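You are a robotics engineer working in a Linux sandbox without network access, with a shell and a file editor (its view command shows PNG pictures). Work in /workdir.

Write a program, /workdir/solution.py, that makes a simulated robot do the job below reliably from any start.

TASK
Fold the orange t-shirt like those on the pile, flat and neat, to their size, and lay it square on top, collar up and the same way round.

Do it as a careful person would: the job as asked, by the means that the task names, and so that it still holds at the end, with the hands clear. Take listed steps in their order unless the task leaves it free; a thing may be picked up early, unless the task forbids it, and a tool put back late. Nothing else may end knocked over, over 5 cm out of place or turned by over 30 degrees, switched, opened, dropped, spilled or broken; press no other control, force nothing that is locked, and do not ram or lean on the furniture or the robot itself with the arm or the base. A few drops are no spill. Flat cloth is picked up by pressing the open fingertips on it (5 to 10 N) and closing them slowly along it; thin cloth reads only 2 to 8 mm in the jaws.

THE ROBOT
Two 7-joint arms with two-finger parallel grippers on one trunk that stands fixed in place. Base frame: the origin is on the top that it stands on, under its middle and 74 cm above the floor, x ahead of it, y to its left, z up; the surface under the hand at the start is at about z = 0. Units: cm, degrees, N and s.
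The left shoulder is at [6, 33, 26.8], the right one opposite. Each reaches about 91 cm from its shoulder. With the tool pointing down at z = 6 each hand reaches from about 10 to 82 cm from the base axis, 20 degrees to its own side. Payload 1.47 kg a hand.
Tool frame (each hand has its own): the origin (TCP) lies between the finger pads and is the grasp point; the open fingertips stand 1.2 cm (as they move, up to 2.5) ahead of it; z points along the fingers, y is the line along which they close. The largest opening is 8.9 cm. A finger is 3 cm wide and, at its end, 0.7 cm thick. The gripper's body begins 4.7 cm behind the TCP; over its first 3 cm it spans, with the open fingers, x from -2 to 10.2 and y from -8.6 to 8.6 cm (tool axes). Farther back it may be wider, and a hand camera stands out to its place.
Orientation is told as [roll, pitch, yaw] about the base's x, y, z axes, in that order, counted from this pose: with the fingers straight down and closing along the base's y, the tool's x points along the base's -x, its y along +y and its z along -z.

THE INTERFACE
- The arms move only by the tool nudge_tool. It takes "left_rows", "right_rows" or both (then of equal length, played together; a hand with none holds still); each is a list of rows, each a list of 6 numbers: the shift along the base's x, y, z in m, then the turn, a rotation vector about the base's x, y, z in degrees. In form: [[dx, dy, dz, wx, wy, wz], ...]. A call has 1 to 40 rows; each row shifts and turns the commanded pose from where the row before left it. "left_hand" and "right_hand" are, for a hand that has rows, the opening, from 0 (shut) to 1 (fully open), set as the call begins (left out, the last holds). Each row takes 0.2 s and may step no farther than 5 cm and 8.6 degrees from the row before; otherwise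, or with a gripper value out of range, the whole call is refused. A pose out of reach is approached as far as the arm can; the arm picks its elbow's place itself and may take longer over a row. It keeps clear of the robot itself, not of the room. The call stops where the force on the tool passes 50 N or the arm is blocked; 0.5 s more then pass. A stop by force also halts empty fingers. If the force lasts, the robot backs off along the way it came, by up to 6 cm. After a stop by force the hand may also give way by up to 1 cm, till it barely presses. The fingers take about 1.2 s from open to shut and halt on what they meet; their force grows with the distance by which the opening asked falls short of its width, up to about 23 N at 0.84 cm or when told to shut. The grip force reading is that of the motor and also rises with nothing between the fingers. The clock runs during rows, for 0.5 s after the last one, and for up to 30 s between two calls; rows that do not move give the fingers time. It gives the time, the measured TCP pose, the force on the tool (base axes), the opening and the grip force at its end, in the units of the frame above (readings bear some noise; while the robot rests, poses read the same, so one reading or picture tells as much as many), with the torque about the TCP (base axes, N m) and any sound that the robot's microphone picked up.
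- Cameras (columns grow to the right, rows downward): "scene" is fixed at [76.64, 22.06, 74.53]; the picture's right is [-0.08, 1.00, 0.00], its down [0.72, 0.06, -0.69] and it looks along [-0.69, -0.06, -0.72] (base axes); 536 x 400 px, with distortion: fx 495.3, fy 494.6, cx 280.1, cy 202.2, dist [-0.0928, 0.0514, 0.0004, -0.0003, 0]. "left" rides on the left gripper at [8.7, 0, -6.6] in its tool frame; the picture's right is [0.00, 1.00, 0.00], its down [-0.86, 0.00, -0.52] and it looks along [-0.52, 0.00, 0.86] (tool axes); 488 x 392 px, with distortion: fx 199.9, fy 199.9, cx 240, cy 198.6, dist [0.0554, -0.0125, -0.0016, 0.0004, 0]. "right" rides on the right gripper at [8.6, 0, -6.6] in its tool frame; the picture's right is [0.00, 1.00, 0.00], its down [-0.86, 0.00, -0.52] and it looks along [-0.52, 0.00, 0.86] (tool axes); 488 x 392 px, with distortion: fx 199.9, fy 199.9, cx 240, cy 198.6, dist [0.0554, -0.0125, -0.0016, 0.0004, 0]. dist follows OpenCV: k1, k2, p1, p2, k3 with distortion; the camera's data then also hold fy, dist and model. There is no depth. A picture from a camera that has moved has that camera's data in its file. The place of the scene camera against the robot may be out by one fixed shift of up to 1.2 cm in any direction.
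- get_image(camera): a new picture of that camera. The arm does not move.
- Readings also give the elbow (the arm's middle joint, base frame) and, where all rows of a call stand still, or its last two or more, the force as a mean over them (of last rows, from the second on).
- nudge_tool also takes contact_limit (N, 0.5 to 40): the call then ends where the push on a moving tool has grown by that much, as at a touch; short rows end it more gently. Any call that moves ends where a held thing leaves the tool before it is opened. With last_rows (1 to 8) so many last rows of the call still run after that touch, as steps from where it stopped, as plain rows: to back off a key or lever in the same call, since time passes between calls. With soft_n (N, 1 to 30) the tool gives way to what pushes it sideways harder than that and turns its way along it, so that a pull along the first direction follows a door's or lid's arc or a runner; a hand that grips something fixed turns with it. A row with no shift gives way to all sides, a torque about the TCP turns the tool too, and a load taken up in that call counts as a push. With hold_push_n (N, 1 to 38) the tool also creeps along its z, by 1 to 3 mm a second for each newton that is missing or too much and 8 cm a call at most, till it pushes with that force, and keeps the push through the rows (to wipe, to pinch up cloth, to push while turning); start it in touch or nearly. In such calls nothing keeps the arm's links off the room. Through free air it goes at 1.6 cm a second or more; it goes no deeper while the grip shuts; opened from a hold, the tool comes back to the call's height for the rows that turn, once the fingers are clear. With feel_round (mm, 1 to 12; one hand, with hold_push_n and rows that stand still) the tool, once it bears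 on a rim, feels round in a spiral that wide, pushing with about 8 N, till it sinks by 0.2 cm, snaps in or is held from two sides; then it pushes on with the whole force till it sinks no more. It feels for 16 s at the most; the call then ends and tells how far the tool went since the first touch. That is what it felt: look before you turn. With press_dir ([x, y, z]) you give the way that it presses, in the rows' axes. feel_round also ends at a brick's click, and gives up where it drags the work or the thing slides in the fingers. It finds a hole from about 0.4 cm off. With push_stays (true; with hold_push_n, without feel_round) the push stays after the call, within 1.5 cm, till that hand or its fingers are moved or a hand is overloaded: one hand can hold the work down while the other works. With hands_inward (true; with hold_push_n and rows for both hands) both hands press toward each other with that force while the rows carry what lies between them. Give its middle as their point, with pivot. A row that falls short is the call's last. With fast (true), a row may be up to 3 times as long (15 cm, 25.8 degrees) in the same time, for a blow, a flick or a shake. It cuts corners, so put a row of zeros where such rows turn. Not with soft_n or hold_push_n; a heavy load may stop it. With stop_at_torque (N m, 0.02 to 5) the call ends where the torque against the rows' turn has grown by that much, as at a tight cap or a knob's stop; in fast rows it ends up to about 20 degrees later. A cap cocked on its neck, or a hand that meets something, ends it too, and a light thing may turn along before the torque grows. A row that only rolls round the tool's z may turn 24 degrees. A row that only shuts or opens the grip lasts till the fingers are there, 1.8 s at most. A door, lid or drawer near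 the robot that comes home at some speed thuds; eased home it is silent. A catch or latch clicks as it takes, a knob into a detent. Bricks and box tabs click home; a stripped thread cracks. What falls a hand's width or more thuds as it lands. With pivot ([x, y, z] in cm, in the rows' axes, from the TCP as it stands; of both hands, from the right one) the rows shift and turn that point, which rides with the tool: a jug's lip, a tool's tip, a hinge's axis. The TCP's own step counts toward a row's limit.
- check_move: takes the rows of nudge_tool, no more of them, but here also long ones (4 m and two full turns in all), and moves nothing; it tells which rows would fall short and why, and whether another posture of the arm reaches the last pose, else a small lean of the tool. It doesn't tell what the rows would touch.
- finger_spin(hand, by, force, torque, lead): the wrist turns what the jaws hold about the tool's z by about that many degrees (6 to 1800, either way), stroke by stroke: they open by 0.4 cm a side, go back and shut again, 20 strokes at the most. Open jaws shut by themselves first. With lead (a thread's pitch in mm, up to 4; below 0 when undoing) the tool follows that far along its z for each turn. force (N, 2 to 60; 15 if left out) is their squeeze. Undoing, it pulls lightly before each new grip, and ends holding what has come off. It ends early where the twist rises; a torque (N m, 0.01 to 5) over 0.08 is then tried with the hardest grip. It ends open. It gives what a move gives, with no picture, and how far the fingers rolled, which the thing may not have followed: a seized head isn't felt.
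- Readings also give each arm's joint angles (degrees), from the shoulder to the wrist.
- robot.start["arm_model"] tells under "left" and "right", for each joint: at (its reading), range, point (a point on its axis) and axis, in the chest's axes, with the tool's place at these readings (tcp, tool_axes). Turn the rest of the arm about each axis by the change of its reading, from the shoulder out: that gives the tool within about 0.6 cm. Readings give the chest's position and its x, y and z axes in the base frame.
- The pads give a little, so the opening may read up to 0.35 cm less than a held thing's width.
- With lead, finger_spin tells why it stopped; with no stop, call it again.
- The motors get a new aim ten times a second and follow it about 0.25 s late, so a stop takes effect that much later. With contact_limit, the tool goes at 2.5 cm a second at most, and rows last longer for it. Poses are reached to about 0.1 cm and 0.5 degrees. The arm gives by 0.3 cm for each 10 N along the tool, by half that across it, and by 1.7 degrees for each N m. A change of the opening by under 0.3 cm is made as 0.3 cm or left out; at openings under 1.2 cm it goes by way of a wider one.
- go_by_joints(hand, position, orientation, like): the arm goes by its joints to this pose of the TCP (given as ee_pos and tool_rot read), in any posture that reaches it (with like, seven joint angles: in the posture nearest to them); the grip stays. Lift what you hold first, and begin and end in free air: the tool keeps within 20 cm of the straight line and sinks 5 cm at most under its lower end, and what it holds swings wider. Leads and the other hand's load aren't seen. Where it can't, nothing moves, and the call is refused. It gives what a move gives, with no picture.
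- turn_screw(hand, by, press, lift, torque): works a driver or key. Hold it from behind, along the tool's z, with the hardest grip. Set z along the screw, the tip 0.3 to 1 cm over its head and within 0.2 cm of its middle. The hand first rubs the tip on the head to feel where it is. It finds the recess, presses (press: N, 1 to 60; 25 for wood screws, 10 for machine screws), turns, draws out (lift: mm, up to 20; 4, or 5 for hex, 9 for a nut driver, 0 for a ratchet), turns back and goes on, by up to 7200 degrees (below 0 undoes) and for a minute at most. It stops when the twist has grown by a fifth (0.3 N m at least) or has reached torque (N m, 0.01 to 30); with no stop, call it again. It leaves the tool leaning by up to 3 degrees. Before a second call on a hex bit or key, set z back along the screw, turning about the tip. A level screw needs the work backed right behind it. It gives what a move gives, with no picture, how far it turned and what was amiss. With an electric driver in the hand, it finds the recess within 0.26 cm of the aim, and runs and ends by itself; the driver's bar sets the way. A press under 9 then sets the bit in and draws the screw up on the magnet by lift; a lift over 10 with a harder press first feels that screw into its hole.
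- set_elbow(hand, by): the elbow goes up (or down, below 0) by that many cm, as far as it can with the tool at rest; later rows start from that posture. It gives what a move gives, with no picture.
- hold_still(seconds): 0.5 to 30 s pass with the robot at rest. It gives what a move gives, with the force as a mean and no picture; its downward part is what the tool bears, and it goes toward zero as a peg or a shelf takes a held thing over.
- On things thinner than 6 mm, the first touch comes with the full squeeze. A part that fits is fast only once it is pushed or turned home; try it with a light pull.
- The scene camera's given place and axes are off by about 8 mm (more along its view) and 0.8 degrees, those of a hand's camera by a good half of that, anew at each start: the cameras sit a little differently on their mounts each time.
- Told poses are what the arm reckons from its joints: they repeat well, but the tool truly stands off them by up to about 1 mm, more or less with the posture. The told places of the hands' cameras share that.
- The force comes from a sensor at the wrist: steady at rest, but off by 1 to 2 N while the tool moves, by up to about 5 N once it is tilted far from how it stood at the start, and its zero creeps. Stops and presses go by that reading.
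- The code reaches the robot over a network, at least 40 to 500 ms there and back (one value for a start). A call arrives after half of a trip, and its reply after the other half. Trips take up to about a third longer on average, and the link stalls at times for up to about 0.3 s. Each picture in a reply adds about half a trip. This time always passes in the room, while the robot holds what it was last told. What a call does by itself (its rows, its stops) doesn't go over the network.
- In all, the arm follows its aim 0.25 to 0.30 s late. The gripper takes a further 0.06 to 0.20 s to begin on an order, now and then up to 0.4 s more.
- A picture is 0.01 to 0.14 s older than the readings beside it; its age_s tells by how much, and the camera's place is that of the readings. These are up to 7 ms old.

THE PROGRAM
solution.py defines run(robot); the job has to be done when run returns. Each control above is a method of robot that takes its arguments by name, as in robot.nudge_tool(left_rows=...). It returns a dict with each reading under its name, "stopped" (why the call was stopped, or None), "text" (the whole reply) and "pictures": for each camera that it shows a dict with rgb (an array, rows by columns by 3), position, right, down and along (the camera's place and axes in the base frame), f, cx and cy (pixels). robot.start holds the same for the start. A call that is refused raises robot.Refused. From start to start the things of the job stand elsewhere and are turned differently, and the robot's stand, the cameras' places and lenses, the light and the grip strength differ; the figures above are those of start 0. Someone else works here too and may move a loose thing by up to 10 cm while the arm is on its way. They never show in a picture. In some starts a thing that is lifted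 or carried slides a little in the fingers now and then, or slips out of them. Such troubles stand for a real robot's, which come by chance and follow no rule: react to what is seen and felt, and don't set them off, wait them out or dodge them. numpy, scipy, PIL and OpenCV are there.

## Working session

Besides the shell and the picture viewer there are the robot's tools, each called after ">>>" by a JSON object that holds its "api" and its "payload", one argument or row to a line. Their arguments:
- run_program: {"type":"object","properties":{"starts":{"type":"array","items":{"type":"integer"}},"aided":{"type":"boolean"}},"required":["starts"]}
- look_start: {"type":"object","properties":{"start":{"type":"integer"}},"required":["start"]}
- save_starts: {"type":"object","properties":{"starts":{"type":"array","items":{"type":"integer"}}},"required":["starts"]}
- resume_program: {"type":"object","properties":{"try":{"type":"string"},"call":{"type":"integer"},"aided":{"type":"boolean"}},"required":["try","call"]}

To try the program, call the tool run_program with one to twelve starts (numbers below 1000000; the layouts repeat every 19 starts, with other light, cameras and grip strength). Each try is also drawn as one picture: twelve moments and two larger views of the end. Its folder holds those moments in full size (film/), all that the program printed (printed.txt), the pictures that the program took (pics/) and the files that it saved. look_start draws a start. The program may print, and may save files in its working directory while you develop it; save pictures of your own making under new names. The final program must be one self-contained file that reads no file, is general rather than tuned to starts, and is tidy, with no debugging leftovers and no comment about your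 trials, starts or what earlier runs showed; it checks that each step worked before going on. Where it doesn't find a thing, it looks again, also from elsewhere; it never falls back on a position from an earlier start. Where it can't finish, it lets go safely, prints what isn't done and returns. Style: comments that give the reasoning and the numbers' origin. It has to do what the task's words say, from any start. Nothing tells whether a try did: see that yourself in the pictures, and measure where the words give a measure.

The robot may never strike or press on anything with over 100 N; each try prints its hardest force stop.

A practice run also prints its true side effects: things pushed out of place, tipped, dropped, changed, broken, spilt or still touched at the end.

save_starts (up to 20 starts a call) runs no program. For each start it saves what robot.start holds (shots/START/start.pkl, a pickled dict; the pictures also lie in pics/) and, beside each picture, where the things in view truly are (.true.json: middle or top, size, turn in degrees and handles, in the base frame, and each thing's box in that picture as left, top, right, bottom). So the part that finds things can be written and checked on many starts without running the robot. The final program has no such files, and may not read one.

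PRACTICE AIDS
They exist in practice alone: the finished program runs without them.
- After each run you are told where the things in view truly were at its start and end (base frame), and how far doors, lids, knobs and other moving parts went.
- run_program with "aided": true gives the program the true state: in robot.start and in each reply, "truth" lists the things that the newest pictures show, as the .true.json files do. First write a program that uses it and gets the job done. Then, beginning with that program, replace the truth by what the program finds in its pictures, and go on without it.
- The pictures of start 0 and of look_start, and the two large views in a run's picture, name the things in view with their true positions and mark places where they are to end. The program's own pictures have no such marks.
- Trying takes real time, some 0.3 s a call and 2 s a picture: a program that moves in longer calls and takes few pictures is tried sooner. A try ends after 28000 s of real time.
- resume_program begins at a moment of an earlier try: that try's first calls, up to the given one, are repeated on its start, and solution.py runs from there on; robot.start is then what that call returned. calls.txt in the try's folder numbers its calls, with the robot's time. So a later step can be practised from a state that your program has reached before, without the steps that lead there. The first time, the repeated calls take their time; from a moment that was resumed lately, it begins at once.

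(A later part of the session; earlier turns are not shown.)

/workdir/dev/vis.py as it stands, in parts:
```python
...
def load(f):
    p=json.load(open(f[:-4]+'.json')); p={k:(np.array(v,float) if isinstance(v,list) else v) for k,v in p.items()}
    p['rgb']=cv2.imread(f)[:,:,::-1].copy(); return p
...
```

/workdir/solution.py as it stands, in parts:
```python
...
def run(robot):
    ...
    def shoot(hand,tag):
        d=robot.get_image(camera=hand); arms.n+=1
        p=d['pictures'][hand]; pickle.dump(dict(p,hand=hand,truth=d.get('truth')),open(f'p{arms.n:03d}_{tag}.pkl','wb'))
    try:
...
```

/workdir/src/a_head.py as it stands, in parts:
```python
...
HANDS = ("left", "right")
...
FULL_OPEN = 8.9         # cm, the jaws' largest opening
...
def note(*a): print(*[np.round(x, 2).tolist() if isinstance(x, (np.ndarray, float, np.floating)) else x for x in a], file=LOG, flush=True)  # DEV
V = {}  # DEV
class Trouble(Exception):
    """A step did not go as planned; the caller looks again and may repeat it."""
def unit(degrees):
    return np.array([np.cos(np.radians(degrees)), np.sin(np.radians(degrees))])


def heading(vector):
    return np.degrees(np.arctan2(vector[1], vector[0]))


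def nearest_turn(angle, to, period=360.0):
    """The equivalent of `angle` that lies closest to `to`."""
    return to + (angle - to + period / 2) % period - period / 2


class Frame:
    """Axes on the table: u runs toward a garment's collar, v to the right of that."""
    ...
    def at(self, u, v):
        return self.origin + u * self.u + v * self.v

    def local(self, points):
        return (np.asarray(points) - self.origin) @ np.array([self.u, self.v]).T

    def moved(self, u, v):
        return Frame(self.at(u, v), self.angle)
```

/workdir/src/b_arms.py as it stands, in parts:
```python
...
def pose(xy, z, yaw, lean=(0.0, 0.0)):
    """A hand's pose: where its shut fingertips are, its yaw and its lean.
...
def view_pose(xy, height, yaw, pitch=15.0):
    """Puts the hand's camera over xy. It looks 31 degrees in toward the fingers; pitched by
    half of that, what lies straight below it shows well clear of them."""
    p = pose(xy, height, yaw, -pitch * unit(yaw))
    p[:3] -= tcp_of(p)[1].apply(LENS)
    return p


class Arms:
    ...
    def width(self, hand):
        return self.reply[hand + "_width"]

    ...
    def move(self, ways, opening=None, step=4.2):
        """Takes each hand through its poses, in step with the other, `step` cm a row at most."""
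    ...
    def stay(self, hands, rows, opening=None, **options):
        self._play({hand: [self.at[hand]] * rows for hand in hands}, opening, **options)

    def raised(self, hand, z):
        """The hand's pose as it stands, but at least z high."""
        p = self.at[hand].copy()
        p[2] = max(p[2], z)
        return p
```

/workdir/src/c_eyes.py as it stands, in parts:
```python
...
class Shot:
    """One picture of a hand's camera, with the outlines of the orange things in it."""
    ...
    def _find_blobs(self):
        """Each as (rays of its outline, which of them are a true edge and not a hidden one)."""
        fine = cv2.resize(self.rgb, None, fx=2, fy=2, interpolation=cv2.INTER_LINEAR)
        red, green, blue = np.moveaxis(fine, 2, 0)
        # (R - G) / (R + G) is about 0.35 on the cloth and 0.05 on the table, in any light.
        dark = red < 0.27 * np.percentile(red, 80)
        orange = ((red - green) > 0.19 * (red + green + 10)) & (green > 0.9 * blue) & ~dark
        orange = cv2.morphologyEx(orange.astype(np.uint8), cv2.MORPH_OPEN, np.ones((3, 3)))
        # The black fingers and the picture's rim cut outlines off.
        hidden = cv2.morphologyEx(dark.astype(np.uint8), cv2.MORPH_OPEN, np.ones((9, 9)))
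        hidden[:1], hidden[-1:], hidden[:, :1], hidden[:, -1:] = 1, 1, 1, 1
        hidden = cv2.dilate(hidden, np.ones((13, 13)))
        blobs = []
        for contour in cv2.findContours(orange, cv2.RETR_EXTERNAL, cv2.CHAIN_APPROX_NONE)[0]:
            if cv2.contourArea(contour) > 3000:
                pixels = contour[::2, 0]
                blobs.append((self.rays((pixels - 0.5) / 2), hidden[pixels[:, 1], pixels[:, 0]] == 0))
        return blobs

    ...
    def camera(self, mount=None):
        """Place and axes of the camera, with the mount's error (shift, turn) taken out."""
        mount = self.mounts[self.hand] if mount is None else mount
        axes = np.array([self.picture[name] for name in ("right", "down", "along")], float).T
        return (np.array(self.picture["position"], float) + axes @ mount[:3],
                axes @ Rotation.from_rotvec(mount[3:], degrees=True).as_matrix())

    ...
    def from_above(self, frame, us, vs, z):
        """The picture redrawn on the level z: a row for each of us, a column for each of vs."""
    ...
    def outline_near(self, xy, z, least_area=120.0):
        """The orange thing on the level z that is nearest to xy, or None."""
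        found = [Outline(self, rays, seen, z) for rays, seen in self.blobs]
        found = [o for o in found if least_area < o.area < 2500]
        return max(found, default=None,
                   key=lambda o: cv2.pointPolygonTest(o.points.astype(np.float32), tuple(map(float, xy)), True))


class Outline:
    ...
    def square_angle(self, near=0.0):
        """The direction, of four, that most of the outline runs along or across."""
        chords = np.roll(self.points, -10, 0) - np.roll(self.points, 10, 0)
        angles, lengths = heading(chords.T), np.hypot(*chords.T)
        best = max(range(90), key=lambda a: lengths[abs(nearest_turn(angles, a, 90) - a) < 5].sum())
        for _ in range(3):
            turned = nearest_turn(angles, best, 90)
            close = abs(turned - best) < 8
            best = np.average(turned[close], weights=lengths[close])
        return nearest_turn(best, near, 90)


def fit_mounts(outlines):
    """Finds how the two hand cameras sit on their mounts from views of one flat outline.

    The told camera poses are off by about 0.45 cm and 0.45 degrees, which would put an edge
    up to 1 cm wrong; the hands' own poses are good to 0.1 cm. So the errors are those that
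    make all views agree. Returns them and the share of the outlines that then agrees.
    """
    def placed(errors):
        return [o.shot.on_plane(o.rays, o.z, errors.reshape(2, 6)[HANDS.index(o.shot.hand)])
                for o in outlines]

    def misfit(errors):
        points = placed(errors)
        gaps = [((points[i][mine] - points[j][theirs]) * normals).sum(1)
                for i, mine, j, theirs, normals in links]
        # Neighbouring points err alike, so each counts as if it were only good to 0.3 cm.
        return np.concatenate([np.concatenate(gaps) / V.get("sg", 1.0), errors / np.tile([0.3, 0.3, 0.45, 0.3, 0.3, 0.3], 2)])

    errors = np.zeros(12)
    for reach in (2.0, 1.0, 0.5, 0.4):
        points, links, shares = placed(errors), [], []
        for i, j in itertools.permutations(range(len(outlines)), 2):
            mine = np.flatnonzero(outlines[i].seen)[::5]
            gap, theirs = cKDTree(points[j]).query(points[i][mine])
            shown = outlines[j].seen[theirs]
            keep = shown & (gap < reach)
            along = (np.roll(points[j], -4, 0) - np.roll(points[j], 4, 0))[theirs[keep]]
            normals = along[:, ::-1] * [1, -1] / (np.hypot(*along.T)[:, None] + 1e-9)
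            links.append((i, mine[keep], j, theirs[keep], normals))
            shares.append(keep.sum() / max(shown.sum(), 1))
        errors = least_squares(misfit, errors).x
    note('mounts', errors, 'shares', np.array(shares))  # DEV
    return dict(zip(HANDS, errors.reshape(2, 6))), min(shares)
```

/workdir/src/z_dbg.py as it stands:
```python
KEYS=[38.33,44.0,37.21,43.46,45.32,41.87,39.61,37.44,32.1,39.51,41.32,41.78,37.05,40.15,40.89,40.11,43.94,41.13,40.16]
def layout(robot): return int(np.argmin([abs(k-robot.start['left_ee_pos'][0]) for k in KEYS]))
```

```bash
cd /workdir; cat > dev/t2.py <<'E'
import sys,os,glob,pickle; os.chdir('/workdir/tmp')
exec(''.join(open('/workdir/src/'+f).read() for f in ('a_head.py','b_arms.py','c_eyes.py')))
V['sg']=0.8
def things(t): return t['things'] if isinstance(t,dict) else t
def print_centre(o):
    F=Frame(o.centre,90); g=np.arange(-15,15,0.1)
    im=o.shot.from_above(F,g,g,o.z)
    m=np.zeros(im.shape[:2],np.uint8); cv2.fillPoly(m,[np.round((F.local(o.points)[:,::-1]+15)/0.1).astype(np.int32)],1)
    m=cv2.erode(m,np.ones((15,15)))>0
    blue=im[...,2]; base=np.median(blue[m]); top=np.percentile(blue[m],99)
    w=np.clip((blue-base)/(top-base)-0.2,0,0.6)*m
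    return F.at((w.sum(1)@g)/w.sum(),(w.sum(0)@g)/w.sum())
ims=[]
for s in (4,5,6,7,12,13,15,16):
    mounts={h:np.zeros(6) for h in HANDS}; S={}
    for f in sorted(glob.glob(f'/workdir/runs/012_start{s}/*.pkl')):
        p=pickle.load(open(f,'rb')); S[f[-6:-4]]=Shot(p['hand'],p,mounts)
    T=[t for t in things(S['P1'].picture['truth']) if t['name'].startswith('folded')][0]
    G=Frame(T['centre'][:2],T['yaw']+90)
    m,share=fit_mounts([S[k].outline_near((33,12),0.25) for k in 'R1,R2,R3,L1,L2,P1,P2'.split(',')]); mounts.update(m)
    A=[];b=[]
    for k in ('P1','P2','P3'):
        o=S[k].outline_near(G.origin,5); c=print_centre(o); pl=S[k].camera()[0]; d=(c-pl[:2])/(5-pl[2])
        A+=[[1,0,-d[0]],[0,1,-d[1]]]; b+=list(pl[:2]-d*pl[2])
    x=np.linalg.lstsq(np.array(A),np.array(b),rcond=None)[0]
    out=f'{s} print {np.round(G.local(x[:2]),2)} z {x[2]:.2f}'
    for k in ('P1','P3'):
        o=S[k].outline_near(G.origin,x[2]-1); q=G.local(o.points); a=q[abs(q[:,1])<6]; bb=q[abs(q[:,0])<6]
        out+=' | %s nadir %s u %.1f %.1f(%.1f) v %.1f %.1f ang %.1f'%(k,np.round(G.local(S[k].camera()[0][:2])),np.median(a[a[:,0]<0,0]),np.median(a[a[:,0]>0,0]),q[:,0].max(),np.median(bb[bb[:,1]<0,1]),np.median(bb[bb[:,1]>0,1]),o.square_angle(G.angle)-G.angle)
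    print(out)
    g=np.arange(-13,13,0.06); im=S['P1'].from_above(G,-g,g,5.5)[:,:,::-1].astype(np.uint8).copy()
    cv2.rectangle(im,(int(4/0.06),int(3.05/0.06)),(int(22/0.06),int(22.95/0.06)),(255,255,0),1); ims.append(im)
cv2.imwrite('/workdir/tmp/a.png',np.vstack([np.hstack(ims[:4]),np.hstack(ims[4:])]))
E
python dev/t2.py
```

```text
4 print [-2.41  0.19] z 5.56 | P1 nadir [2. 3.] u -9.7 9.0(9.5) v -8.2 8.7 ang -0.4 | P3 nadir [11.  6.] u -9.8 8.9(10.1) v -8.2 8.7 ang -0.9
5 print [-2.31  0.03] z 5.79 | P1 nadir [-1.  0.] u -9.6 8.8(9.3) v -8.3 8.5 ang 0.3 | P3 nadir [9. 3.] u -9.6 9.0(9.9) v -8.3 8.5 ang -0.3
6 print [-2.19  0.21] z 6.02 | P1 nadir [ 4. -1.] u -9.5 9.1(9.8) v -8.2 8.7 ang 0.1 | P3 nadir [14.  2.] u -9.5 9.4(10.5) v -8.1 8.7 ang -0.3
7 print [-2.05  0.05] z 5.80 | P1 nadir [ 1. -2.] u -9.5 8.9(9.5) v -8.2 8.6 ang 0.9 | P3 nadir [5. 7.] u -9.5 9.1(9.8) v -8.2 8.5 ang 0.0
12 print [-1.96  0.04] z 6.07 | P1 nadir [-0. -6.] u -9.3 9.0(9.6) v -8.4 8.7 ang 0.6 | P3 nadir [6. 3.] u -9.3 9.2(9.9) v -8.2 8.6 ang 0.4
13 print [-2.08  0.13] z 5.96 | P1 nadir [-1.  8.] u -9.4 8.8(9.3) v -8.0 8.7 ang -0.3 | P3 nadir [ 2. 18.] u -9.5 8.8(9.3) v -7.9 9.3 ang -0.3
15 print [-2.05 -0.11] z 6.07 | P1 nadir [1. 2.] u -9.5 8.8(9.3) v -8.2 8.4 ang -0.3 | P3 nadir [ 3. 11.] u -9.4 8.9(9.4) v -8.1 8.7 ang -1.5
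16 print [-2.23 -0.01] z 5.67 | P1 nadir [ 1. -2.] u -9.6 8.8(9.4) v -8.3 8.6 ang 0.4 | P3 nadir [5. 7.] u -9.6 9.0(9.6) v -8.3 8.6 ang -0.5
```

View /workdir/tmp/a.png

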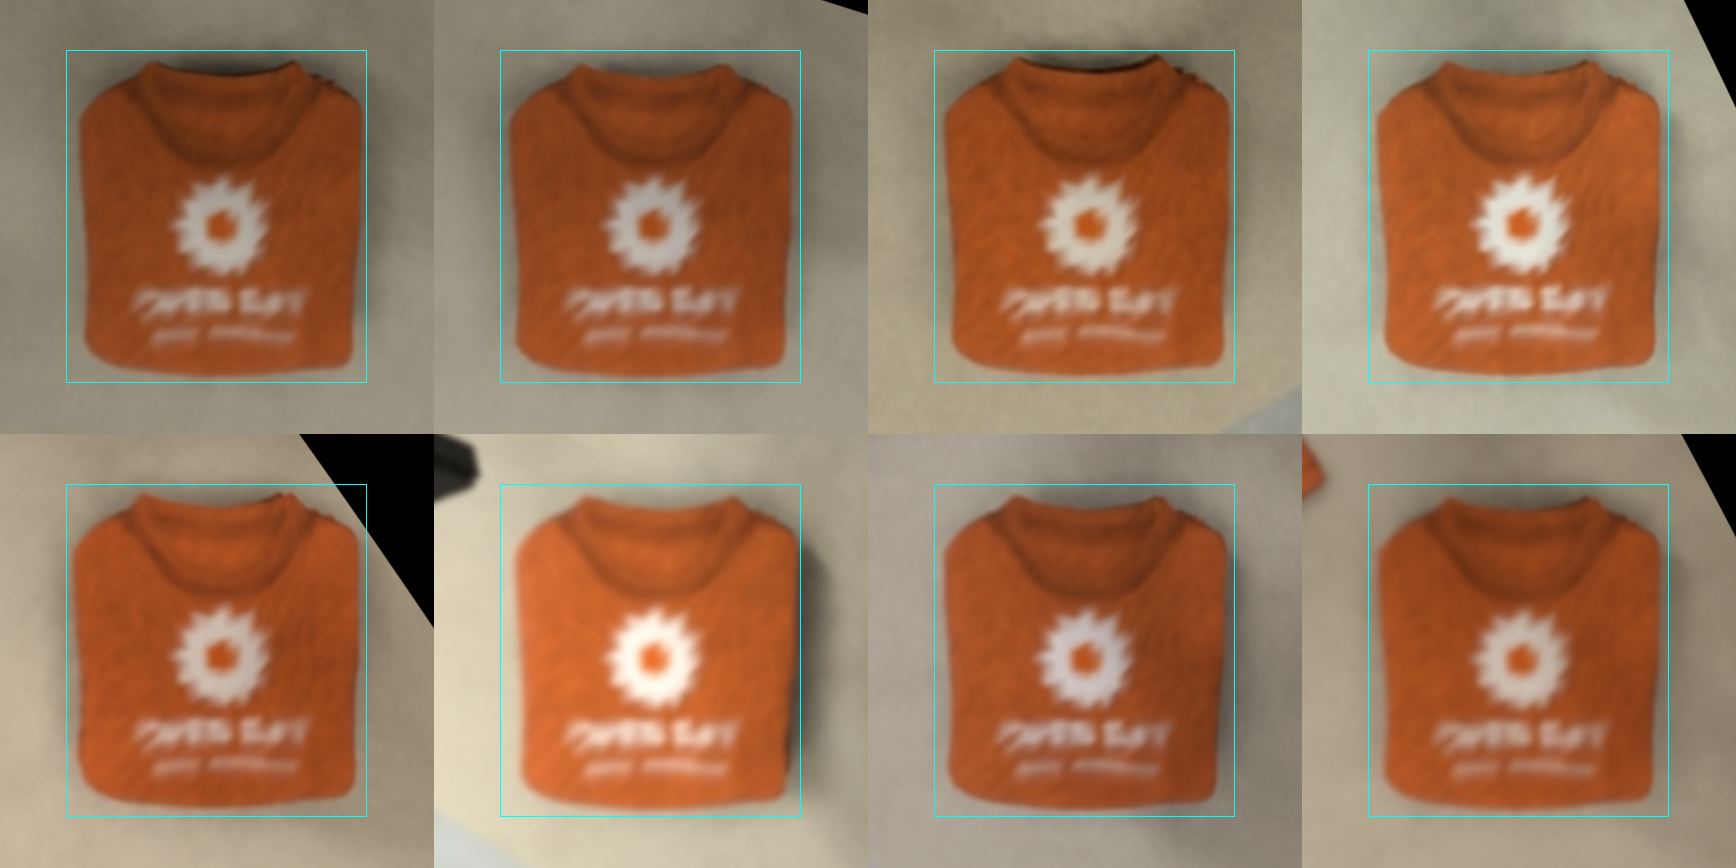

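```bash
cd /workdir; python - <<'E'
s=open('src/c_eyes.py').read()
s=s.replace('V.get("sg", 1.0)','0.8')
s=s.replace("""        # Neighbouring points err alike, so each counts as if it were only good to 0.3 cm.
        return np.concatenate([np.concatenate(gaps) / 0.8, errors / np.tile([0.3, 0.3, 0.45, 0.3, 0.3, 0.3], 2)])
""","""        # Neighbouring points err alike, so each counts as if it were only good to 0.8 cm.
        return np.concatenate([np.concatenate(gaps) / 0.8, errors / usual])
""")
s=s.replace("""    errors = np.zeros(12)
""","""    errors, usual = np.zeros(12), np.tile([0.3, 0.3, 0.45, 0.3, 0.3, 0.3], 2)
""")
s=s.replace("""        points, links, shares = placed(errors), [], []
""","""        points, links, shares = placed(errors), [], np.eye(len(outlines))
""")
s=s.replace("shares.append(keep.sum() / max(shown.sum(), 1))","shares[i, j] = keep.sum() / max(shown.sum(), 1)")
s=s.replace("'shares', np.array(shares))","'shares', np.maximum(shares, shares.T).min(0))")
s=s.replace("min(shares)\n","np.maximum(shares, shares.T).min()\n")
s=s.replace("""        hidden[:1], hidden[-1:], hidden[:, :1], hidden[:, -1:] = 1, 1, 1, 1
""","""        hidden[:1], hidden[-90:], hidden[:, :1], hidden[:, -1:] = 1, 1, 1, 1
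""").replace("# The black fingers and the picture's rim cut outlines off.","# The black fingers, the gripper's body at the bottom and the rim cut outlines off.")
s=s.replace('''def fit_mounts(''','''    def white_print(self):
        """The middle of the white print inside the outline, and the area it covers."""
        frame, grid = Frame(self.centre, 90), np.arange(-16, 16, 0.1)
        blue = self.shot.from_above(frame, grid, grid, self.z)[..., 2]
        inside = np.zeros(blue.shape, np.uint8)
        cv2.fillPoly(inside, [np.round((frame.local(self.points)[:, ::-1] + 16) / 0.1).astype(np.int32)], 1)
        inside = cv2.erode(inside, np.ones((15, 15))) > 0
        # The orange cloth has little blue in it; the print has three times as much or more.
        cloth = np.median(blue[inside])
        weight = np.clip((blue - 1.6 * cloth - 15) / (cloth + 15), 0, 1) * inside
        total = weight.sum() + 1e-6
        return frame.at(weight.sum(1) @ grid / total, weight.sum(0) @ grid / total), total * 0.01

    def share_on(self, other, xy, radius=11.0):
        """How much of what shows of this outline around xy lies on the other one."""
        near = self.points[self.seen & (np.linalg.norm(self.points - xy, axis=1) < radius)]
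        return np.mean(cKDTree(other.points).query(near)[0] < 0.9) if len(near) > 20 else 0.0


class Shirt:
    """The shirt at its full length, in a frame set on the hem below the middle of the collar."""

    def __init__(self, outline, angle=None):
        self.outline = outline
        if angle is None:
            # Of the four sides of an open shirt only the hem is a long straight edge.
            def flush(a):
                u = outline.points @ unit(a)
                return np.ptp(outline.points[u < u.min() + 1.5] @ unit(a - 90)) * np.sum(u < u.min() + 1.5)
            angle = max(outline.square_angle(135) + np.array([0, 90, -90, -180]), key=flush)
        frame = Frame(outline.centre, outline.square_angle(angle))
        u, v = frame.local(outline.points).T
        # The two ends of the collar, some 10 cm apart, are the highest points of the outline.
        ends = []
        for _ in range(2):
            free = abs(v - ends[0][1]) > 6 if ends else np.isfinite(v)
            peak = np.flatnonzero(free)[np.argmax(u[free])]
            ends.append((u[peak], v[(u > u[peak] - 0.3) & (abs(v - v[peak]) < 2)].mean()))
        top, middle = np.mean(ends, 0)
        hem = np.median(u[(u < u.min() + 4) & (abs(v - middle) < 6)])
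        self.frame, self.length = frame.moved(hem, middle), top - hem
        self.u, self.v = self.frame.local(outline.points).T

    def edge(self, side, low, high):
        """How far the edge on one side (+1 or -1) lies from the middle line, between two u."""
        return np.median(side * self.v[(side * self.v > 0) & (self.u > low) & (self.u < high)])

    def reach(self, side, low, high):
        """The same for the farthest point."""
        return np.max(side * self.v[(self.u > low) & (self.u < high)])

    def hem_corner(self, side):
        out = self.edge(side, 1.5, 4.5)
        beside = (side * self.v > out - 4) & (side * self.v < out - 1) & (self.u < 6)
        return np.array([np.median(self.u[beside]), side * out])

    def cuff(self, side):
        """The upper and the lower corner of a sleeve that stands out."""
        points, out = np.c_[self.u, self.v], side * self.v
        sleeve = points[(out > out.max() - 6) & (self.u > 0.4 * self.length)]
        return points[np.argmax(out)], sleeve[np.argmax(sleeve @ [-1.0, 0.3 * side])]


class Packet:
    """A folded shirt, in a frame set on its middle."""

    def __init__(self, outline, angle):
        self.outline = outline
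        frame = Frame(outline.centre, outline.square_angle(angle))
        points = frame.local(outline.points)
        low, high = points.min(0), points.max(0)
        self.frame = frame.moved(*(low + high) / 2)
        self.length, self.width = high - low
        self.u, self.v = self.frame.local(outline.points).T

    def fold_at(self, v):
        """The u of the folded edge, which lies opposite the collar."""
        return np.median(self.u[(self.u < 0) & (abs(self.v - v) < 1.5)])

    def edge(self, side, low, high):
        return np.median(side * self.v[(side * self.v > 0) & (self.u > low) & (self.u < high)])


def fit_mounts(''').replace('''        return nearest_turn(best, near, 90)


    def white''','''        return nearest_turn(best, near, 90)

    def white''')
open('src/c_eyes.py','w').write(s)
E
cat > src/d_job.py <<'E'
# ---------------------------------------------------------------- the job

def arc(start, end, height, lean=(0.0, 0.0), count=14):
    """Poses on half an ellipse from start to end, leaning by `lean` more at its top."""
    way = []
    for t in np.linspace(0, 1, count + 1)[1:]:
        p = start + (end - start) * t
        p[:2] = start[:2] + (end[:2] - start[:2]) * (1 - np.cos(np.pi * t)) / 2
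        p[2] += height * np.sin(np.pi * t)
        p[4:] += np.asarray(lean) * np.sin(np.pi * t)
        way.append(p)
    return way


def at_height(p, z):
    return np.r_[p[:2], z, p[3:]]


class Job:
    def __init__(self, robot):
        self.robot, self.arms = robot, Arms(robot)
        self.mounts = {hand: np.zeros(6) for hand in HANDS}
        self.shirt = self.pile = self.pile_top = None

    # ------------------------------------------------------------ looking

    def shoot(self, hand, tag=''):
        reply = self.robot.get_image(camera=hand)
        self.arms.n += 1; self.truth = reply.get('truth')  # DEV
        pickle.dump(dict(reply["pictures"][hand], hand=hand, mount=self.mounts[hand], truth=self.truth, o=getattr(self, 'F0', Frame((45, 2), 135)).origin, u=getattr(self, 'F0', Frame((45, 2), 135)).u), open(f'p{self.arms.n:03d}_{tag or hand}.pkl', 'wb'))  # DEV
        note(f'[{self.arms.n}] pic {hand} {tag}')  # DEV
        return Shot(hand, reply["pictures"][hand], self.mounts)

    def left_aside(self):
        """A way for the left hand up and out of the right camera's view."""
        return [self.arms.raised("left", 10), pose((52, 44), 20, np.clip(self.arms.at["left"][3], -225, -90))]

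    def look(self, xy, z, height, yaw, tag=''):
        """The whole outline of the cloth around xy, seen by the right hand from above."""
        way = self.left_aside()
        if np.linalg.norm(self.arms.at["left"][:3] - way[-1][:3]) > 1:
            # Round the front of the left arm's foot, which its hand cannot pass closely.
            if self.arms.at["left"][0] < 25:
                way.insert(1, pose((34, 14), 12, way[-1][3]))
            self.arms.move({"left": way, "right": [self.arms.raised("right", 14)]}, FULL_OPEN)
        other = -180 - yaw if abs(yaw + 135) > 45 else -215
        for more, turn in ((0, yaw), (5, yaw), (5, -135), (5, np.clip(other - 90, -225, -45))):
            self.arms.move({"right": [view_pose(xy, height + more, turn)]}, FULL_OPEN)
            outline = self.shoot("right", tag).outline_near(xy, z)
            if outline is not None and outline.whole:
                return outline
            if outline is not None:
                xy = outline.centre
        raise Trouble("the shirt is not to be seen as a whole")

    def look_at_shirt(self, tag=''):
        frame = self.shirt.frame
        outline = self.look(frame.at(self.shirt.length / 2, 0), 0.3, 44, frame.angle - 360, tag)
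        s = self.shirt = Shirt(outline, frame.angle)
        note('SHIRT', tag, s.frame.origin, s.frame.angle, 'len', s.length, 'edges-', np.array([s.edge(-1, a, a + 3) for a in (1.5, 10, 18, 26, 32)]), 'edges+', np.array([s.edge(1, a, a + 3) for a in (1.5, 10, 18, 26, 32)]))  # DEV
        return self.shirt

    def survey(self):
        """Finds the shirt, and calibrates both cameras on its outline."""
        middle = self.look((32, 14), 0.3, 44, -135 - 85).centre if False else None

    def pinch(self, grips, outline, opening, force, clear):
        """Pinches the cloth at the given poses; `clear` is a height just over the cloth."""
        hands = list(grips)
        self.arms.move({hand: [at_height(p, clear + 2)] for hand, p in grips.items()}, opening)
        for hand in hands:
            there = self.shoot(hand, 'hover').outline_near(grips[hand][:2], outline.z, 30)
            note('share', hand, there and there.share_on(outline, grips[hand][:2]))  # DEV
            if there is None or there.share_on(outline, grips[hand][:2]) < 0.6:
                raise Trouble("the shirt no longer lies where it was seen")
        self.arms.move({hand: [at_height(p, clear)] for hand, p in grips.items()})
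        # The press closes in at 1.6 cm a second or more, and a row takes 0.2 s.
        self.arms.stay(hands, 3 + int(np.ceil(2.4 * clear)), hold_push_n=force)
        self.arms.stay(hands, 2, 0.0, hold_push_n=force)
        self.arms.stay(hands, 1)
        note('PINCH', [self.arms.width(h) for h in hands])  # DEV
        # One ply, doubled, reads 0.15 cm; empty jaws read 0.
        if min(self.arms.width(hand) for hand in hands) < 0.09:
            raise Trouble("a pinch caught no cloth")

    def release(self, hands, onward):
        """Opens wide, so that the pinched ridge springs flat, and leaves on the way it points."""
        self.arms.stay(hands, 1, 5.0)
        ways = {}
        for hand in hands:
            p = self.arms.at[hand]
            ways[hand] = [p + np.r_[2 * onward, 0, 0, 0, 0], p + np.r_[3 * onward, 2, 0, 0, 0]]
        self.arms.move(ways, step=1.4)

    # ------------------------------------------------------------ folding

    def fold_side(self, side, crease):
        """Lays one side, with its sleeve, over the back, along the line `crease` from the middle."""
        shirt, opening = self.shirt, 2.8
        frame, yaw = shirt.frame, shirt.frame.angle - 360
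        tip, lower = shirt.cuff(side)
        along = (lower - tip) / np.linalg.norm(lower - tip)
        outward = side * np.array([along[1], -along[0]])
        toe = np.clip(np.degrees(np.arctan2(outward[0], side * outward[1])), -25, 25) * side
        # The jaws straddle the edge 2 cm from the corner, the outer one 0.4 cm off the cloth.
        inset = opening / 2 - 0.4
        spots = {"left": (tip + 2 * along - inset * outward, toe),
                 "right": (shirt.hem_corner(side) + [2, -side * inset], 0.0)}
        grips = {hand: pose(frame.at(*uv), 0, yaw + turn) for hand, (uv, turn) in spots.items()}
        note('SIDE', side, 'tip', tip, 'lower', lower, 'toe', toe, 'hem', shirt.hem_corner(side))  # DEV
        self.arms.move({"right": [at_height(grips["right"], 12)]}, opening)
        via = [pose(frame.at(16, 0), 12, yaw)] if side < 0 else []
        self.arms.move({"left": via + [at_height(grips["left"], 9)]}, opening)
        self.pinch(grips, shirt.outline, opening, 6, 0.8)
        ways = {}
        for hand, ((u, v), turn) in spots.items():
            # The inner finger has drawn the whole shirt outward as it shut.
            line = side * (crease + V.get('drag' + hand[0], {'left': 1.9, 'right': 1.4}[hand]))
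            end = pose(frame.at(u, 2 * line - v), 2.4, yaw - turn)
            # The left hand leans at the top of its arc, else its elbow backs toward the wall.
            height, lean = (0.62, 22 * frame.u) if hand == "left" else (0.75, (0, 0))
            ways[hand] = arc(self.arms.at[hand], end, height * abs(v - line), lean)
        self.arms.move(ways)
        self.release(HANDS, -side * frame.v)

    def fold_in_half(self, length):
        """Lays the hem on the shoulders, so that `length` is left from the fold to the collar."""
        shirt, opening = self.shirt, V.get('hw', 2.8)
        frame, toe = shirt.frame, V.get('toe', 20)
        spots = {hand: shirt.hem_corner(side) + [opening / 2 - 0.4, -V.get('hin', 2.0) * side]
                 for hand, side in zip(HANDS, (1, -1))}
        yaws = {"left": frame.angle - 270 + V.get('toel', toe), "right": frame.angle - 90 - toe}
        grips = {hand: pose(frame.at(*spots[hand]), 0, yaws[hand]) for hand in HANDS}
        note('HALF', spots['left'], spots['right'])  # DEV
        self.arms.move({"right": [pose(frame.at(2, -16), 18, yaws["right"]), at_height(grips["right"], 8)],
                        "left": [self.arms.at["left"], pose(frame.at(4, 16), 10, yaws["left"])]}, opening)
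        self.pinch(grips, shirt.outline, opening, 6, 1.2)
        pull, lean = V.get('pull', 7), V.get('lean', 20)
        pulled = {hand: pose(frame.at(spots[hand][0] - pull, spots[hand][1]), 1.2, yaws[hand]) for hand in HANDS}
        self.arms.move({hand: [at_height(self.arms.at[hand], 1.2), pulled[hand]] for hand in HANDS}, step=2)
        ways = {}
        for hand, (u, v) in spots.items():
            line = shirt.length - length - pull - V.get('hdrag', 0.8)
            end = pose(frame.at(2 * line - (u - pull), v), 3.0, yaws[hand], lean * frame.u)
            ways[hand] = arc(pulled[hand], end, V.get('hh', 0.72) * (line - u + pull), count=20)
        self.arms.move(ways)
        self.shoot('left', 'held')  # DEV
        self.release(HANDS, frame.u * 0.5)
        self.arms.move({hand: [self.arms.raised(hand, 9),
                               pose(frame.at(14, 1.8 * spots[hand][1]), 13, yaws[hand])] for hand in HANDS})
        return frame.at(shirt.length - pull - 1 - length / 2, 0)


E
python - <<'E'
s=open('/workdir/src/d_job.py').read()
a=s.index('    def survey(self):'); b=s.index('    def pinch(self')
s=s[:a]+'''    def survey(self):
        """Finds the shirt, and calibrates both cameras on its outline from several sides."""
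        arms = self.arms
        outlines = [self.look(np.array([31.0, 15.0]), 0.3, 44, -215, 'first')]
        middle = outlines[0].centre
        # Views that differ in height and in place show a mount's turn, those that differ in
        # yaw show its shift. The left hand keeps in front of its foot, for its elbow's sake.
        views = [("right", (8, 8), 30, -135), ("right", (-2, -10), 34, -135), ("right", (2, -6), 30, -45),
                 ("left", (22, 20), 32, -90), ("left", (12, 0), 32, -90), ("left", (12, 6), 34, -150)]
        for hand, offset, height, yaw in views:
            ways = {hand: [view_pose(middle + offset, height, yaw)]}
            if hand == "left":
                ways["right"] = [pose((40, -24), 24, -135)]
            arms.move(ways, FULL_OPEN)
            outlines.append(self.shoot(hand, 'cal').outline_near(middle, 0.3))
        outlines = [o for o in outlines if o is not None]
        mounts, agreement = fit_mounts(outlines)
        if agreement < 0.6 or len(outlines) < 6:
            raise Trouble("the views of the shirt do not agree")
        self.mounts.update(mounts)
        first = outlines[0]
        self.shirt = Shirt(Outline(first.shot, first.rays, first.seen, first.z))

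    def measure_pile(self):
        """Finds the pile: its place, the way its collars point, its size and its height."""
        guess = np.array([62.0, 44.0]) if self.pile is None else self.pile.frame.origin
        height = self.pile_top or 5.0

        def view(xy, camera_height):
            self.arms.move({"left": [self.arms.raised("left", 14), view_pose(xy, camera_height, -90)]}, FULL_OPEN)
            shot = self.shoot("left", 'pile')
            found = [Outline(shot, rays, seen, height) for rays, seen in shot.blobs]
            found = [o for o in found if 200 < o.area < 800 and o.white_print()[1] > 5
                     and np.linalg.norm(o.centre - self.shirt.outline.centre) > 20]
            return min(found, key=lambda o: np.linalg.norm(o.centre - guess), default=None)

        for offset in ((0, 0), (-6, 16), (-6, -16)):
            found = view(guess + offset, 38)
            if found is not None:
                break
        else:
            raise Trouble("the pile is not to be seen")
        # Two lines of sight to the middle of the print cross at the height of the top.
        views = [view(found.centre + offset, 32) for offset in ((-14, 1), (0, 1))]
        if any(o is None or not o.whole for o in views):
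            raise Trouble("the pile is not to be seen as a whole")
        rows, sums = [], []
        for o in views:
            place = o.shot.camera()[0]
            slope = (o.white_print()[0] - place[:2]) / (o.z - place[2])
            rows += [[1, 0, -slope[0]], [0, 1, -slope[1]]]
            sums += list(place[:2] - slope * place[2])
        crossing = np.linalg.lstsq(np.array(rows), np.array(sums), rcond=None)[0]
        miss = np.abs(np.array(rows) @ crossing - sums).max()
        if miss > 0.5 or not 1 < crossing[2] < 15:
            raise Trouble("the pile moved while it was measured")
        # A folded shirt is widest about 1 cm under its top. The print lies low on the chest, so
        # the collar is on the far side of the middle from it.
        above = Outline(views[1].shot, views[1].rays, views[1].seen, crossing[2] - 1)
        self.pile = Packet(above, heading(above.centre - crossing[:2]))
        self.pile_top = crossing[2]
        note('PILE', self.pile.frame.origin, self.pile.frame.angle - 90, 'size', self.pile.width, self.pile.length, 'top', crossing[2], 'miss', miss, 'print', self.pile.frame.local(crossing[:2]), [round(o.white_print()[1]) for o in views])  # DEV

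'''+s[b:]
s=s.replace("""        other = -180 - yaw if abs(yaw + 135) > 45 else -215
        for more, turn in ((0, yaw), (5, yaw), (5, -135), (5, np.clip(other - 90, -225, -45))):
""","""        for more, turn in ((0, yaw), (4, yaw), (4, -135), (4, -45 if yaw < -135 else -225)):
""")
open('/workdir/src/d_job.py','w').write(s)
E
cat > dev/s2.py <<'E'
def run(robot):
    V.update({0:{},1:dict(toe=8,pull=4),2:dict(toe=35),3:dict(lean=0,pull=13,toe=25),4:dict(hw=3.6),5:dict(hin=3.0),6:dict(hh=0.5),7:dict(hh=0.88),
              8:dict(toe=20,toel=0),9:dict(lean=35,pull=4),10:dict(hw=3.6,hin=3.0),11:dict()}.get(layout(robot),{}))
    j=Job(robot)
    try:
        j.survey(); j.F0=j.shirt.frame; j.measure_pile()
        W=j.pile.width+0.5
        for side in (1,-1):
            j.look_at_shirt('top%d'%(side<0)); j.fold_side(side,W/2)
        s=j.look_at_shirt('top2')
        c=j.fold_in_half(20.2)
        o=j.look(c,0.8,32,-45,'top3'); p=Packet(o,s.frame.angle)
        note('PACKET',p.frame.origin,p.frame.angle,p.width,p.length)
    except Trouble as e: print('STOP',e); note('STOP',e)
E
cat > dev/mk.sh <<'E'
#!/bin/bash
cd /workdir; cat src/a_head.py src/b_arms.py src/c_eyes.py src/d_job.py src/z_dbg.py "$@" > solution.py; python -m py_compile solution.py; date
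E
chmod +x dev/mk.sh; dev/mk.sh dev/s2.py
cat > dev/t3.py <<'E'
import sys,os,glob,pickle; os.chdir('/workdir/tmp')
exec(''.join(open('/workdir/src/'+f).read() for f in ('a_head.py','b_arms.py','c_eyes.py')))
mounts={h:np.zeros(6) for h in HANDS}
for s in (4,5,6,7,12,13,15,16):
    S={}
    for f in sorted(glob.glob(f'/workdir/runs/012_start{s}/*.pkl')):
        p=pickle.load(open(f,'rb')); S[f[-6:-4]]=Shot(p['hand'],p,mounts)
    sh=Shirt(S['R1'].outline_near((33,12),0.3)); o=S['P1'].outline_near((62,43),5)
    print(s,sh.frame.origin.round(1),round(sh.frame.angle),round(sh.length,1),sh.hem_corner(-1).round(1),np.round(sh.cuff(-1),1).tolist(),sh.outline.whole,o.whole,round(o.area),o.white_print()[1], sh.outline.white_print()[1])
E
python dev/t3.py
```

```text
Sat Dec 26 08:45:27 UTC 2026
4 [43.  -3.4] 128 39.0 [ -0.  -14.5] [[29.1, -23.2], [21.6, -18.3]] False True 293 37.073513 1e-08
5 [39.2 36.5] 225 38.1 [  0.5 -27.5] [[29.7, -27.7], [15.3, -27.6]] False True 281 36.090637 1e-08
6 [44.3  1.2] 139 39.8 [  0.  -14.7] [[29.3, -23.6], [21.8, -18.7]] False True 298 37.42924 1e-08
7 [46.6  5.8] 145 39.2 [ -0.  -14.5] [[29.2, -23.3], [21.7, -18.7]] False True 291 36.15065 1e-08
12 [47.2 -2. ] 134 40.1 [ -0. -15.] [[30.0, -23.8], [22.1, -19.2]] False True 287 33.627598 1e-08
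13 [43.5 -0.6] 136 39.0 [  0.  -14.5] [[28.9, -23.2], [21.6, -18.4]] True True 281 34.537964 1e-08
15 [45.4 -1.9] 139 39.2 [ -0.  -14.4] [[28.7, -23.0], [21.7, -18.5]] True True 307 35.00611 1e-08
16 [48.2  0.8] 131 39.7 [  0.1 -15.3] [[29.9, -23.7], [22.0, -18.9]] False True 289 36.702538 1e-08
```

>>> {"api": "run_program", "payload": {
  "starts": [0,1,2,3,4,5,6,7,8,9,10,11],
  "aided": true
}}

```text
start 0: the program ran to its end; ended at 38 s after 21 calls; force stops 0; side effects: none; picture: runs/013_start0/film.png
truly, at the start (base frame, cm): orange t-shirt middle [30.0, 15.9, 0.2], its own corners (two of the hem, then the upper outer ends) [[55.3, 13.5, 0.2], [35.2, -8.9, 0.3], [7.1, 5.6, 0.3], [37.8, 39.8, 0.3]], the middle of its top edge [16.6, 28.0, 0.2], 100% lying open; folded orange t-shirt middle [65.9, 45.1, 5.1], turned 34.0 degrees; folded orange t-shirt middle [65.8, 45.6, 3.0], turned 35.0 degrees; folded orange t-shirt middle [65.8, 44.7, 1.0], turned 33.0 degrees
truly, at the end (base frame, cm): orange t-shirt middle [30.0, 15.9, 0.2], its own corners (two of the hem, then the upper outer ends) [[55.3, 13.5, 0.2], [35.2, -8.9, 0.3], [7.1, 5.6, 0.3], [37.8, 39.8, 0.3]], the middle of its top edge [16.6, 28.0, 0.2], 100% lying open; folded orange t-shirt middle [65.9, 45.1, 5.1], turned 34.0 degrees; folded orange t-shirt middle [65.8, 45.6, 3.0], turned 35.0 degrees
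STOP the pile is not to be seen as a whole

start 1: the program ran to its end; ended at 118 s after 68 calls; force stops 0; side effects: none; picture: runs/013_start1/film.png
truly, at the start (base frame, cm): orange t-shirt middle [30.2, 14.2, 0.2], its own corners (two of the hem, then the upper outer ends) [[55.7, 13.8, 0.2], [37.4, -10.2, 0.3], [8.2, 2.1, 0.3], [36.2, 38.7, 0.3]], the middle of its top edge [15.9, 25.2, 0.2], 100% lying open; folded orange t-shirt middle [66.7, 46.0, 5.1], turned 20.0 degrees; folded orange t-shirt middle [67.0, 46.4, 3.0], turned 21.0 degrees; folded orange t-shirt middle [66.7, 45.6, 1.0], turned 18.0 degrees; hard hat middle [46.6, 87.7, 7.0], turned 125.0 degrees
truly, at the end (base frame, cm): orange t-shirt middle [26.7, 16.5, 1.4], its own corners (two of the hem, then the upper outer ends) [[19.3, 28.1, 0.3], [20.0, 18.2, 2.9], [29.4, 19.7, 0.9], [26.5, 11.9, 0.9]], the middle of its top edge [20.0, 20.8, 0.2], 27% lying open
STOP the right hand fell short of its aim

start 2: the program ran to its end; ended at 42 s after 21 calls; force stops 0; side effects: none; picture: runs/013_start2/film.png
truly, at the start (base frame, cm): orange t-shirt middle [30.4, 15.2, 0.2], its own corners (two of the hem, then the upper outer ends) [[55.8, 13.8, 0.2], [36.6, -9.4, 0.3], [7.9, 3.9, 0.3], [37.2, 39.4, 0.3]], the middle of its top edge [16.5, 26.7, 0.2], 100% lying open; folded orange t-shirt middle [63.5, 45.0, 5.1], turned 43.0 degrees; folded orange t-shirt middle [63.2, 45.7, 3.0], turned 44.0 degrees; folded orange t-shirt middle [63.2, 44.8, 1.0], turned 42.0 degrees
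truly, at the end (base frame, cm): orange t-shirt middle [30.4, 15.2, 0.2], its own corners (two of the hem, then the upper outer ends) [[55.8, 13.8, 0.2], [36.6, -9.4, 0.3], [7.9, 3.9, 0.3], [37.2, 39.4, 0.3]], the middle of its top edge [16.5, 26.7, 0.2], 100% lying open; folded orange t-shirt middle [63.5, 45.0, 5.1], turned 43.0 degrees; folded orange t-shirt middle [63.2, 45.7, 3.0], turned 44.0 degrees
STOP the pile is not to be seen as a whole

start 3: the program ran to its end; ended at 38 s after 23 calls; force stops 0; side effects: none; picture: runs/013_start3/film.png
truly, at the start (base frame, cm): orange t-shirt middle [33.3, 15.7, 0.2], its own corners (two of the hem, then the upper outer ends) [[58.6, 13.3, 0.2], [38.5, -9.2, 0.3], [10.4, 5.3, 0.3], [41.2, 39.6, 0.3]], the middle of its top edge [19.9, 27.8, 0.2], 100% lying open; folded orange t-shirt middle [68.2, 40.9, 5.1], turned 26.0 degrees; folded orange t-shirt middle [68.3, 41.4, 3.0], turned 27.0 degrees; folded orange t-shirt middle [68.1, 40.5, 1.0], turned 25.0 degrees; hard hat middle [46.7, 87.7, 7.0], turned 125.0 degrees
truly, at the end (base frame, cm): orange t-shirt middle [33.3, 15.7, 0.2], its own corners (two of the hem, then the upper outer ends) [[58.6, 13.3, 0.2], [38.5, -9.2, 0.3], [10.4, 5.3, 0.3], [41.2, 39.6, 0.3]], the middle of its top edge [19.9, 27.8, 0.2], 100% lying open; folded orange t-shirt middle [68.2, 40.9, 5.1], turned 26.0 degrees; folded orange t-shirt middle [68.3, 41.4, 3.0], turned 27.0 degrees
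STOP the pile is not to be seen as a whole

start 4: the program ran to its end; ended at 37 s after 23 calls; force stops 0; side effects: none; picture: runs/013_start4/film.png
truly, at the start (base frame, cm): orange t-shirt middle [30.1, 12.8, 0.2], its own corners (two of the hem, then the upper outer ends) [[54.5, 5.7, 0.2], [30.6, -12.6, 0.3], [5.7, 6.9, 0.3], [42.3, 34.9, 0.3]], the middle of its top edge [19.2, 27.1, 0.2], 100% lying open; folded orange t-shirt middle [59.7, 40.7, 5.1], turned 19.0 degrees; folded orange t-shirt middle [60.0, 41.0, 3.0], turned 20.0 degrees; folded orange t-shirt middle [59.7, 40.2, 1.0], turned 17.0 degrees
truly, at the end (base frame, cm): orange t-shirt middle [30.1, 12.8, 0.2], its own corners (two of the hem, then the upper outer ends) [[54.5, 5.7, 0.2], [30.6, -12.6, 0.3], [5.7, 6.9, 0.3], [42.3, 34.9, 0.3]], the middle of its top edge [19.2, 27.1, 0.2], 100% lying open; folded orange t-shirt middle [59.7, 40.7, 5.1], turned 19.0 degrees; folded orange t-shirt middle [60.0, 41.0, 3.0], turned 20.0 degrees
STOP the pile is not to be seen as a whole

start 5: the program ran to its end; ended at 38 s after 21 calls; force stops 0; side effects: none; picture: runs/013_start5/film.png
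truly, at the start (base frame, cm): orange t-shirt middle [33.1, 20.1, 0.2], its own corners (two of the hem, then the upper outer ends) [[58.2, 16.2, 0.2], [36.9, -5.1, 0.3], [9.7, 11.0, 0.3], [42.3, 43.5, 0.3]], the middle of its top edge [20.4, 32.8, 0.2], 100% lying open; folded orange t-shirt middle [61.9, 43.8, 5.1], turned 17.0 degrees; folded orange t-shirt middle [62.2, 44.1, 3.0], turned 18.0 degrees; folded orange t-shirt middle [61.9, 43.3, 1.0], turned 16.0 degrees; hard hat middle [46.7, 87.7, 7.0], turned 125.0 degrees
truly, at the end (base frame, cm): orange t-shirt middle [33.1, 20.1, 0.2], its own corners (two of the hem, then the upper outer ends) [[58.2, 16.2, 0.2], [36.9, -5.1, 0.3], [9.7, 11.0, 0.3], [42.3, 43.5, 0.3]], the middle of its top edge [20.4, 32.8, 0.2], 100% lying open; folded orange t-shirt middle [61.9, 43.8, 5.1], turned 17.0 degrees; folded orange t-shirt middle [62.2, 44.1, 3.0], turned 18.0 degrees; folded orange t-shirt middle [61.9, 43.3, 1.0], turned 16.0 degrees
STOP the pile is not to be seen as a whole

start 6: the program ran to its end; ended at 40 s after 21 calls; force stops 0; side effects: none; picture: runs/013_start6/film.png
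truly, at the start (base frame, cm): orange t-shirt middle [28.9, 14.2, 0.2], its own corners (two of the hem, then the upper outer ends) [[54.3, 12.1, 0.2], [34.5, -10.6, 0.3], [6.2, 3.4, 0.3], [36.3, 38.2, 0.3]], the middle of its top edge [15.3, 26.0, 0.2], 100% lying open; folded orange t-shirt middle [63.3, 38.9, 5.1], turned 14.0 degrees; folded orange t-shirt middle [63.7, 39.1, 3.0], turned 15.0 degrees; folded orange t-shirt middle [63.2, 38.2, 1.0], turned 13.0 degrees; hard hat middle [46.7, 87.7, 7.0], turned 125.0 degrees
truly, at the end (base frame, cm): orange t-shirt middle [28.9, 14.2, 0.2], its own corners (two of the hem, then the upper outer ends) [[54.3, 12.1, 0.2], [34.5, -10.6, 0.3], [6.2, 3.4, 0.3], [36.3, 38.2, 0.3]], the middle of its top edge [15.3, 26.0, 0.2], 100% lying open; folded orange t-shirt middle [63.3, 38.9, 5.1], turned 14.0 degrees; folded orange t-shirt middle [63.7, 39.1, 3.0], turned 15.0 degrees; folded orange t-shirt middle [63.2, 38.2, 1.0], turned 13.0 degrees
STOP the pile is not to be seen as a whole

start 7: the program ran to its end; ended at 156 s after 72 calls; force stops 0; side effects: none; picture: runs/013_start7/film.png
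truly, at the start (base frame, cm): orange t-shirt middle [31.2, 16.9, 0.2], its own corners (two of the hem, then the upper outer ends) [[56.6, 17.8, 0.2], [39.6, -7.1, 0.3], [9.9, 3.6, 0.3], [35.9, 41.6, 0.3]], the middle of its top edge [16.3, 27.1, 0.2], 100% lying open; folded orange t-shirt middle [63.0, 44.6, 5.1], turned 65.0 degrees; folded orange t-shirt middle [62.4, 44.7, 3.0], turned 66.0 degrees; folded orange t-shirt middle [62.7, 44.0, 1.0], turned 64.0 degrees
truly, at the end (base frame, cm): orange t-shirt middle [30.7, 17.7, 1.1], its own corners (two of the hem, then the upper outer ends) [[22.9, 28.2, 0.2], [17.4, 19.3, 0.2], [33.3, 20.9, 1.4], [29.3, 14.1, 1.2]], the middle of its top edge [23.9, 22.3, 0.2], 32% lying open; folded orange t-shirt middle [63.0, 44.6, 5.1], turned 65.0 degrees; folded orange t-shirt middle [62.4, 44.7, 3.0], turned 66.0 degrees; folded orange t-shirt middle [62.7, 44.0, 1.0], turned 64.0 degrees

start 8: the program ran to its end; ended at 35 s after 23 calls; force stops 0; side effects: none; picture: runs/013_start8/film.png
truly, at the start (base frame, cm): orange t-shirt middle [34.3, 15.1, 0.2], its own corners (two of the hem, then the upper outer ends) [[59.2, 10.4, 0.2], [37.2, -10.1, 0.3], [10.5, 6.8, 0.3], [44.2, 38.2, 0.3]], the middle of its top edge [22.0, 28.3, 0.2], 100% lying open; folded orange t-shirt middle [65.7, 46.2, 5.1], turned 35.0 degrees; folded orange t-shirt middle [65.6, 46.7, 3.0], turned 37.0 degrees; folded orange t-shirt middle [65.5, 45.9, 1.0], turned 34.0 degrees
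truly, at the end (base frame, cm): orange t-shirt middle [34.3, 15.1, 0.2], its own corners (two of the hem, then the upper outer ends) [[59.2, 10.4, 0.2], [37.2, -10.1, 0.3], [10.5, 6.8, 0.3], [44.2, 38.2, 0.3]], the middle of its top edge [22.0, 28.3, 0.2], 100% lying open; folded orange t-shirt middle [65.7, 46.2, 5.1], turned 35.0 degrees; folded orange t-shirt middle [65.6, 46.7, 3.0], turned 37.0 degrees; folded orange t-shirt middle [65.5, 45.9, 1.0], turned 34.0 degrees
STOP the pile is not to be seen as a whole

start 9: the program ran to its end; ended at 138 s after 74 calls; force stops 0; side effects: none; picture: runs/013_start9/film.png
truly, at the start (base frame, cm): orange t-shirt middle [32.3, 13.1, 0.2], its own corners (two of the hem, then the upper outer ends) [[57.6, 10.2, 0.2], [37.1, -11.9, 0.3], [9.2, 3.1, 0.3], [40.6, 36.8, 0.3]], the middle of its top edge [19.1, 25.3, 0.2], 100% lying open; folded orange t-shirt middle [64.7, 41.3, 5.1], turned 57.0 degrees; folded orange t-shirt middle [64.1, 41.5, 3.0], turned 58.0 degrees; folded orange t-shirt middle [64.3, 40.7, 1.0], turned 56.0 degrees; hard hat middle [46.6, 87.7, 7.0], turned 125.0 degrees
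truly, at the end (base frame, cm): orange t-shirt middle [28.8, 16.9, 1.2], its own corners (two of the hem, then the upper outer ends) [[21.9, 28.8, 0.2], [15.5, 21.6, 0.2], [32.5, 18.6, 1.5], [27.8, 13.4, 1.2]], the middle of its top edge [23.5, 21.5, 0.2], 32% lying open; folded orange t-shirt middle [64.7, 41.3, 5.1], turned 57.0 degrees; folded orange t-shirt middle [64.1, 41.5, 3.0], turned 58.0 degrees; folded orange t-shirt middle [64.3, 40.7, 1.0], turned 56.0 degrees

start 10: the program ran to its end; ended at 32 s after 23 calls; force stops 0; side effects: none; picture: runs/013_start10/film.png
truly, at the start (base frame, cm): orange t-shirt middle [33.6, 15.4, 0.2], its own corners (two of the hem, then the upper outer ends) [[58.9, 13.8, 0.2], [39.6, -9.3, 0.3], [11.0, 4.3, 0.3], [40.7, 39.6, 0.3]], the middle of its top edge [19.8, 27.0, 0.2], 100% lying open; folded orange t-shirt middle [63.7, 42.6, 5.1], turned 26.0 degrees; folded orange t-shirt middle [63.8, 43.0, 3.0], turned 27.0 degrees; folded orange t-shirt middle [63.6, 42.2, 1.0], turned 25.0 degrees
truly, at the end (base frame, cm): orange t-shirt middle [33.6, 15.4, 0.2], its own corners (two of the hem, then the upper outer ends) [[58.9, 13.8, 0.2], [39.6, -9.3, 0.3], [11.0, 4.3, 0.3], [40.7, 39.6, 0.3]], the middle of its top edge [19.8, 27.0, 0.2], 100% lying open; folded orange t-shirt middle [63.7, 42.6, 5.1], turned 26.0 degrees; folded orange t-shirt middle [63.8, 43.0, 3.0], turned 27.0 degrees
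STOP the pile is not to be seen as a whole

start 11: the program ran to its end; ended at 132 s after 72 calls; force stops 0; side effects: none; picture: runs/013_start11/film.png
truly, at the start (base frame, cm): orange t-shirt middle [30.8, 15.2, 0.2], its own corners (two of the hem, then the upper outer ends) [[56.1, 12.8, 0.2], [36.1, -9.6, 0.3], [7.9, 4.8, 0.3], [38.6, 39.2, 0.3]], the middle of its top edge [17.4, 27.2, 0.2], 100% lying open; folded orange t-shirt middle [64.2, 40.9, 5.1], turned 18.0 degrees; folded orange t-shirt middle [64.6, 41.2, 3.0], turned 19.0 degrees; folded orange t-shirt middle [64.3, 40.5, 1.0], turned 16.0 degrees; hard hat middle [46.6, 87.7, 7.0], turned 125.0 degrees
truly, at the end (base frame, cm): orange t-shirt middle [30.6, 15.7, 1.2], its own corners (two of the hem, then the upper outer ends) [[24.1, 27.2, 0.2], [19.7, 20.0, 0.2], [32.6, 17.7, 1.6], [28.0, 12.3, 1.1]], the middle of its top edge [24.0, 21.2, 0.2], 29% lying open; folded orange t-shirt middle [64.2, 40.9, 5.1], turned 18.0 degrees; folded orange t-shirt middle [64.6, 41.2, 3.0], turned 19.0 degrees; folded orange t-shirt middle [64.3, 40.5, 1.0], turned 16.0 degrees
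```

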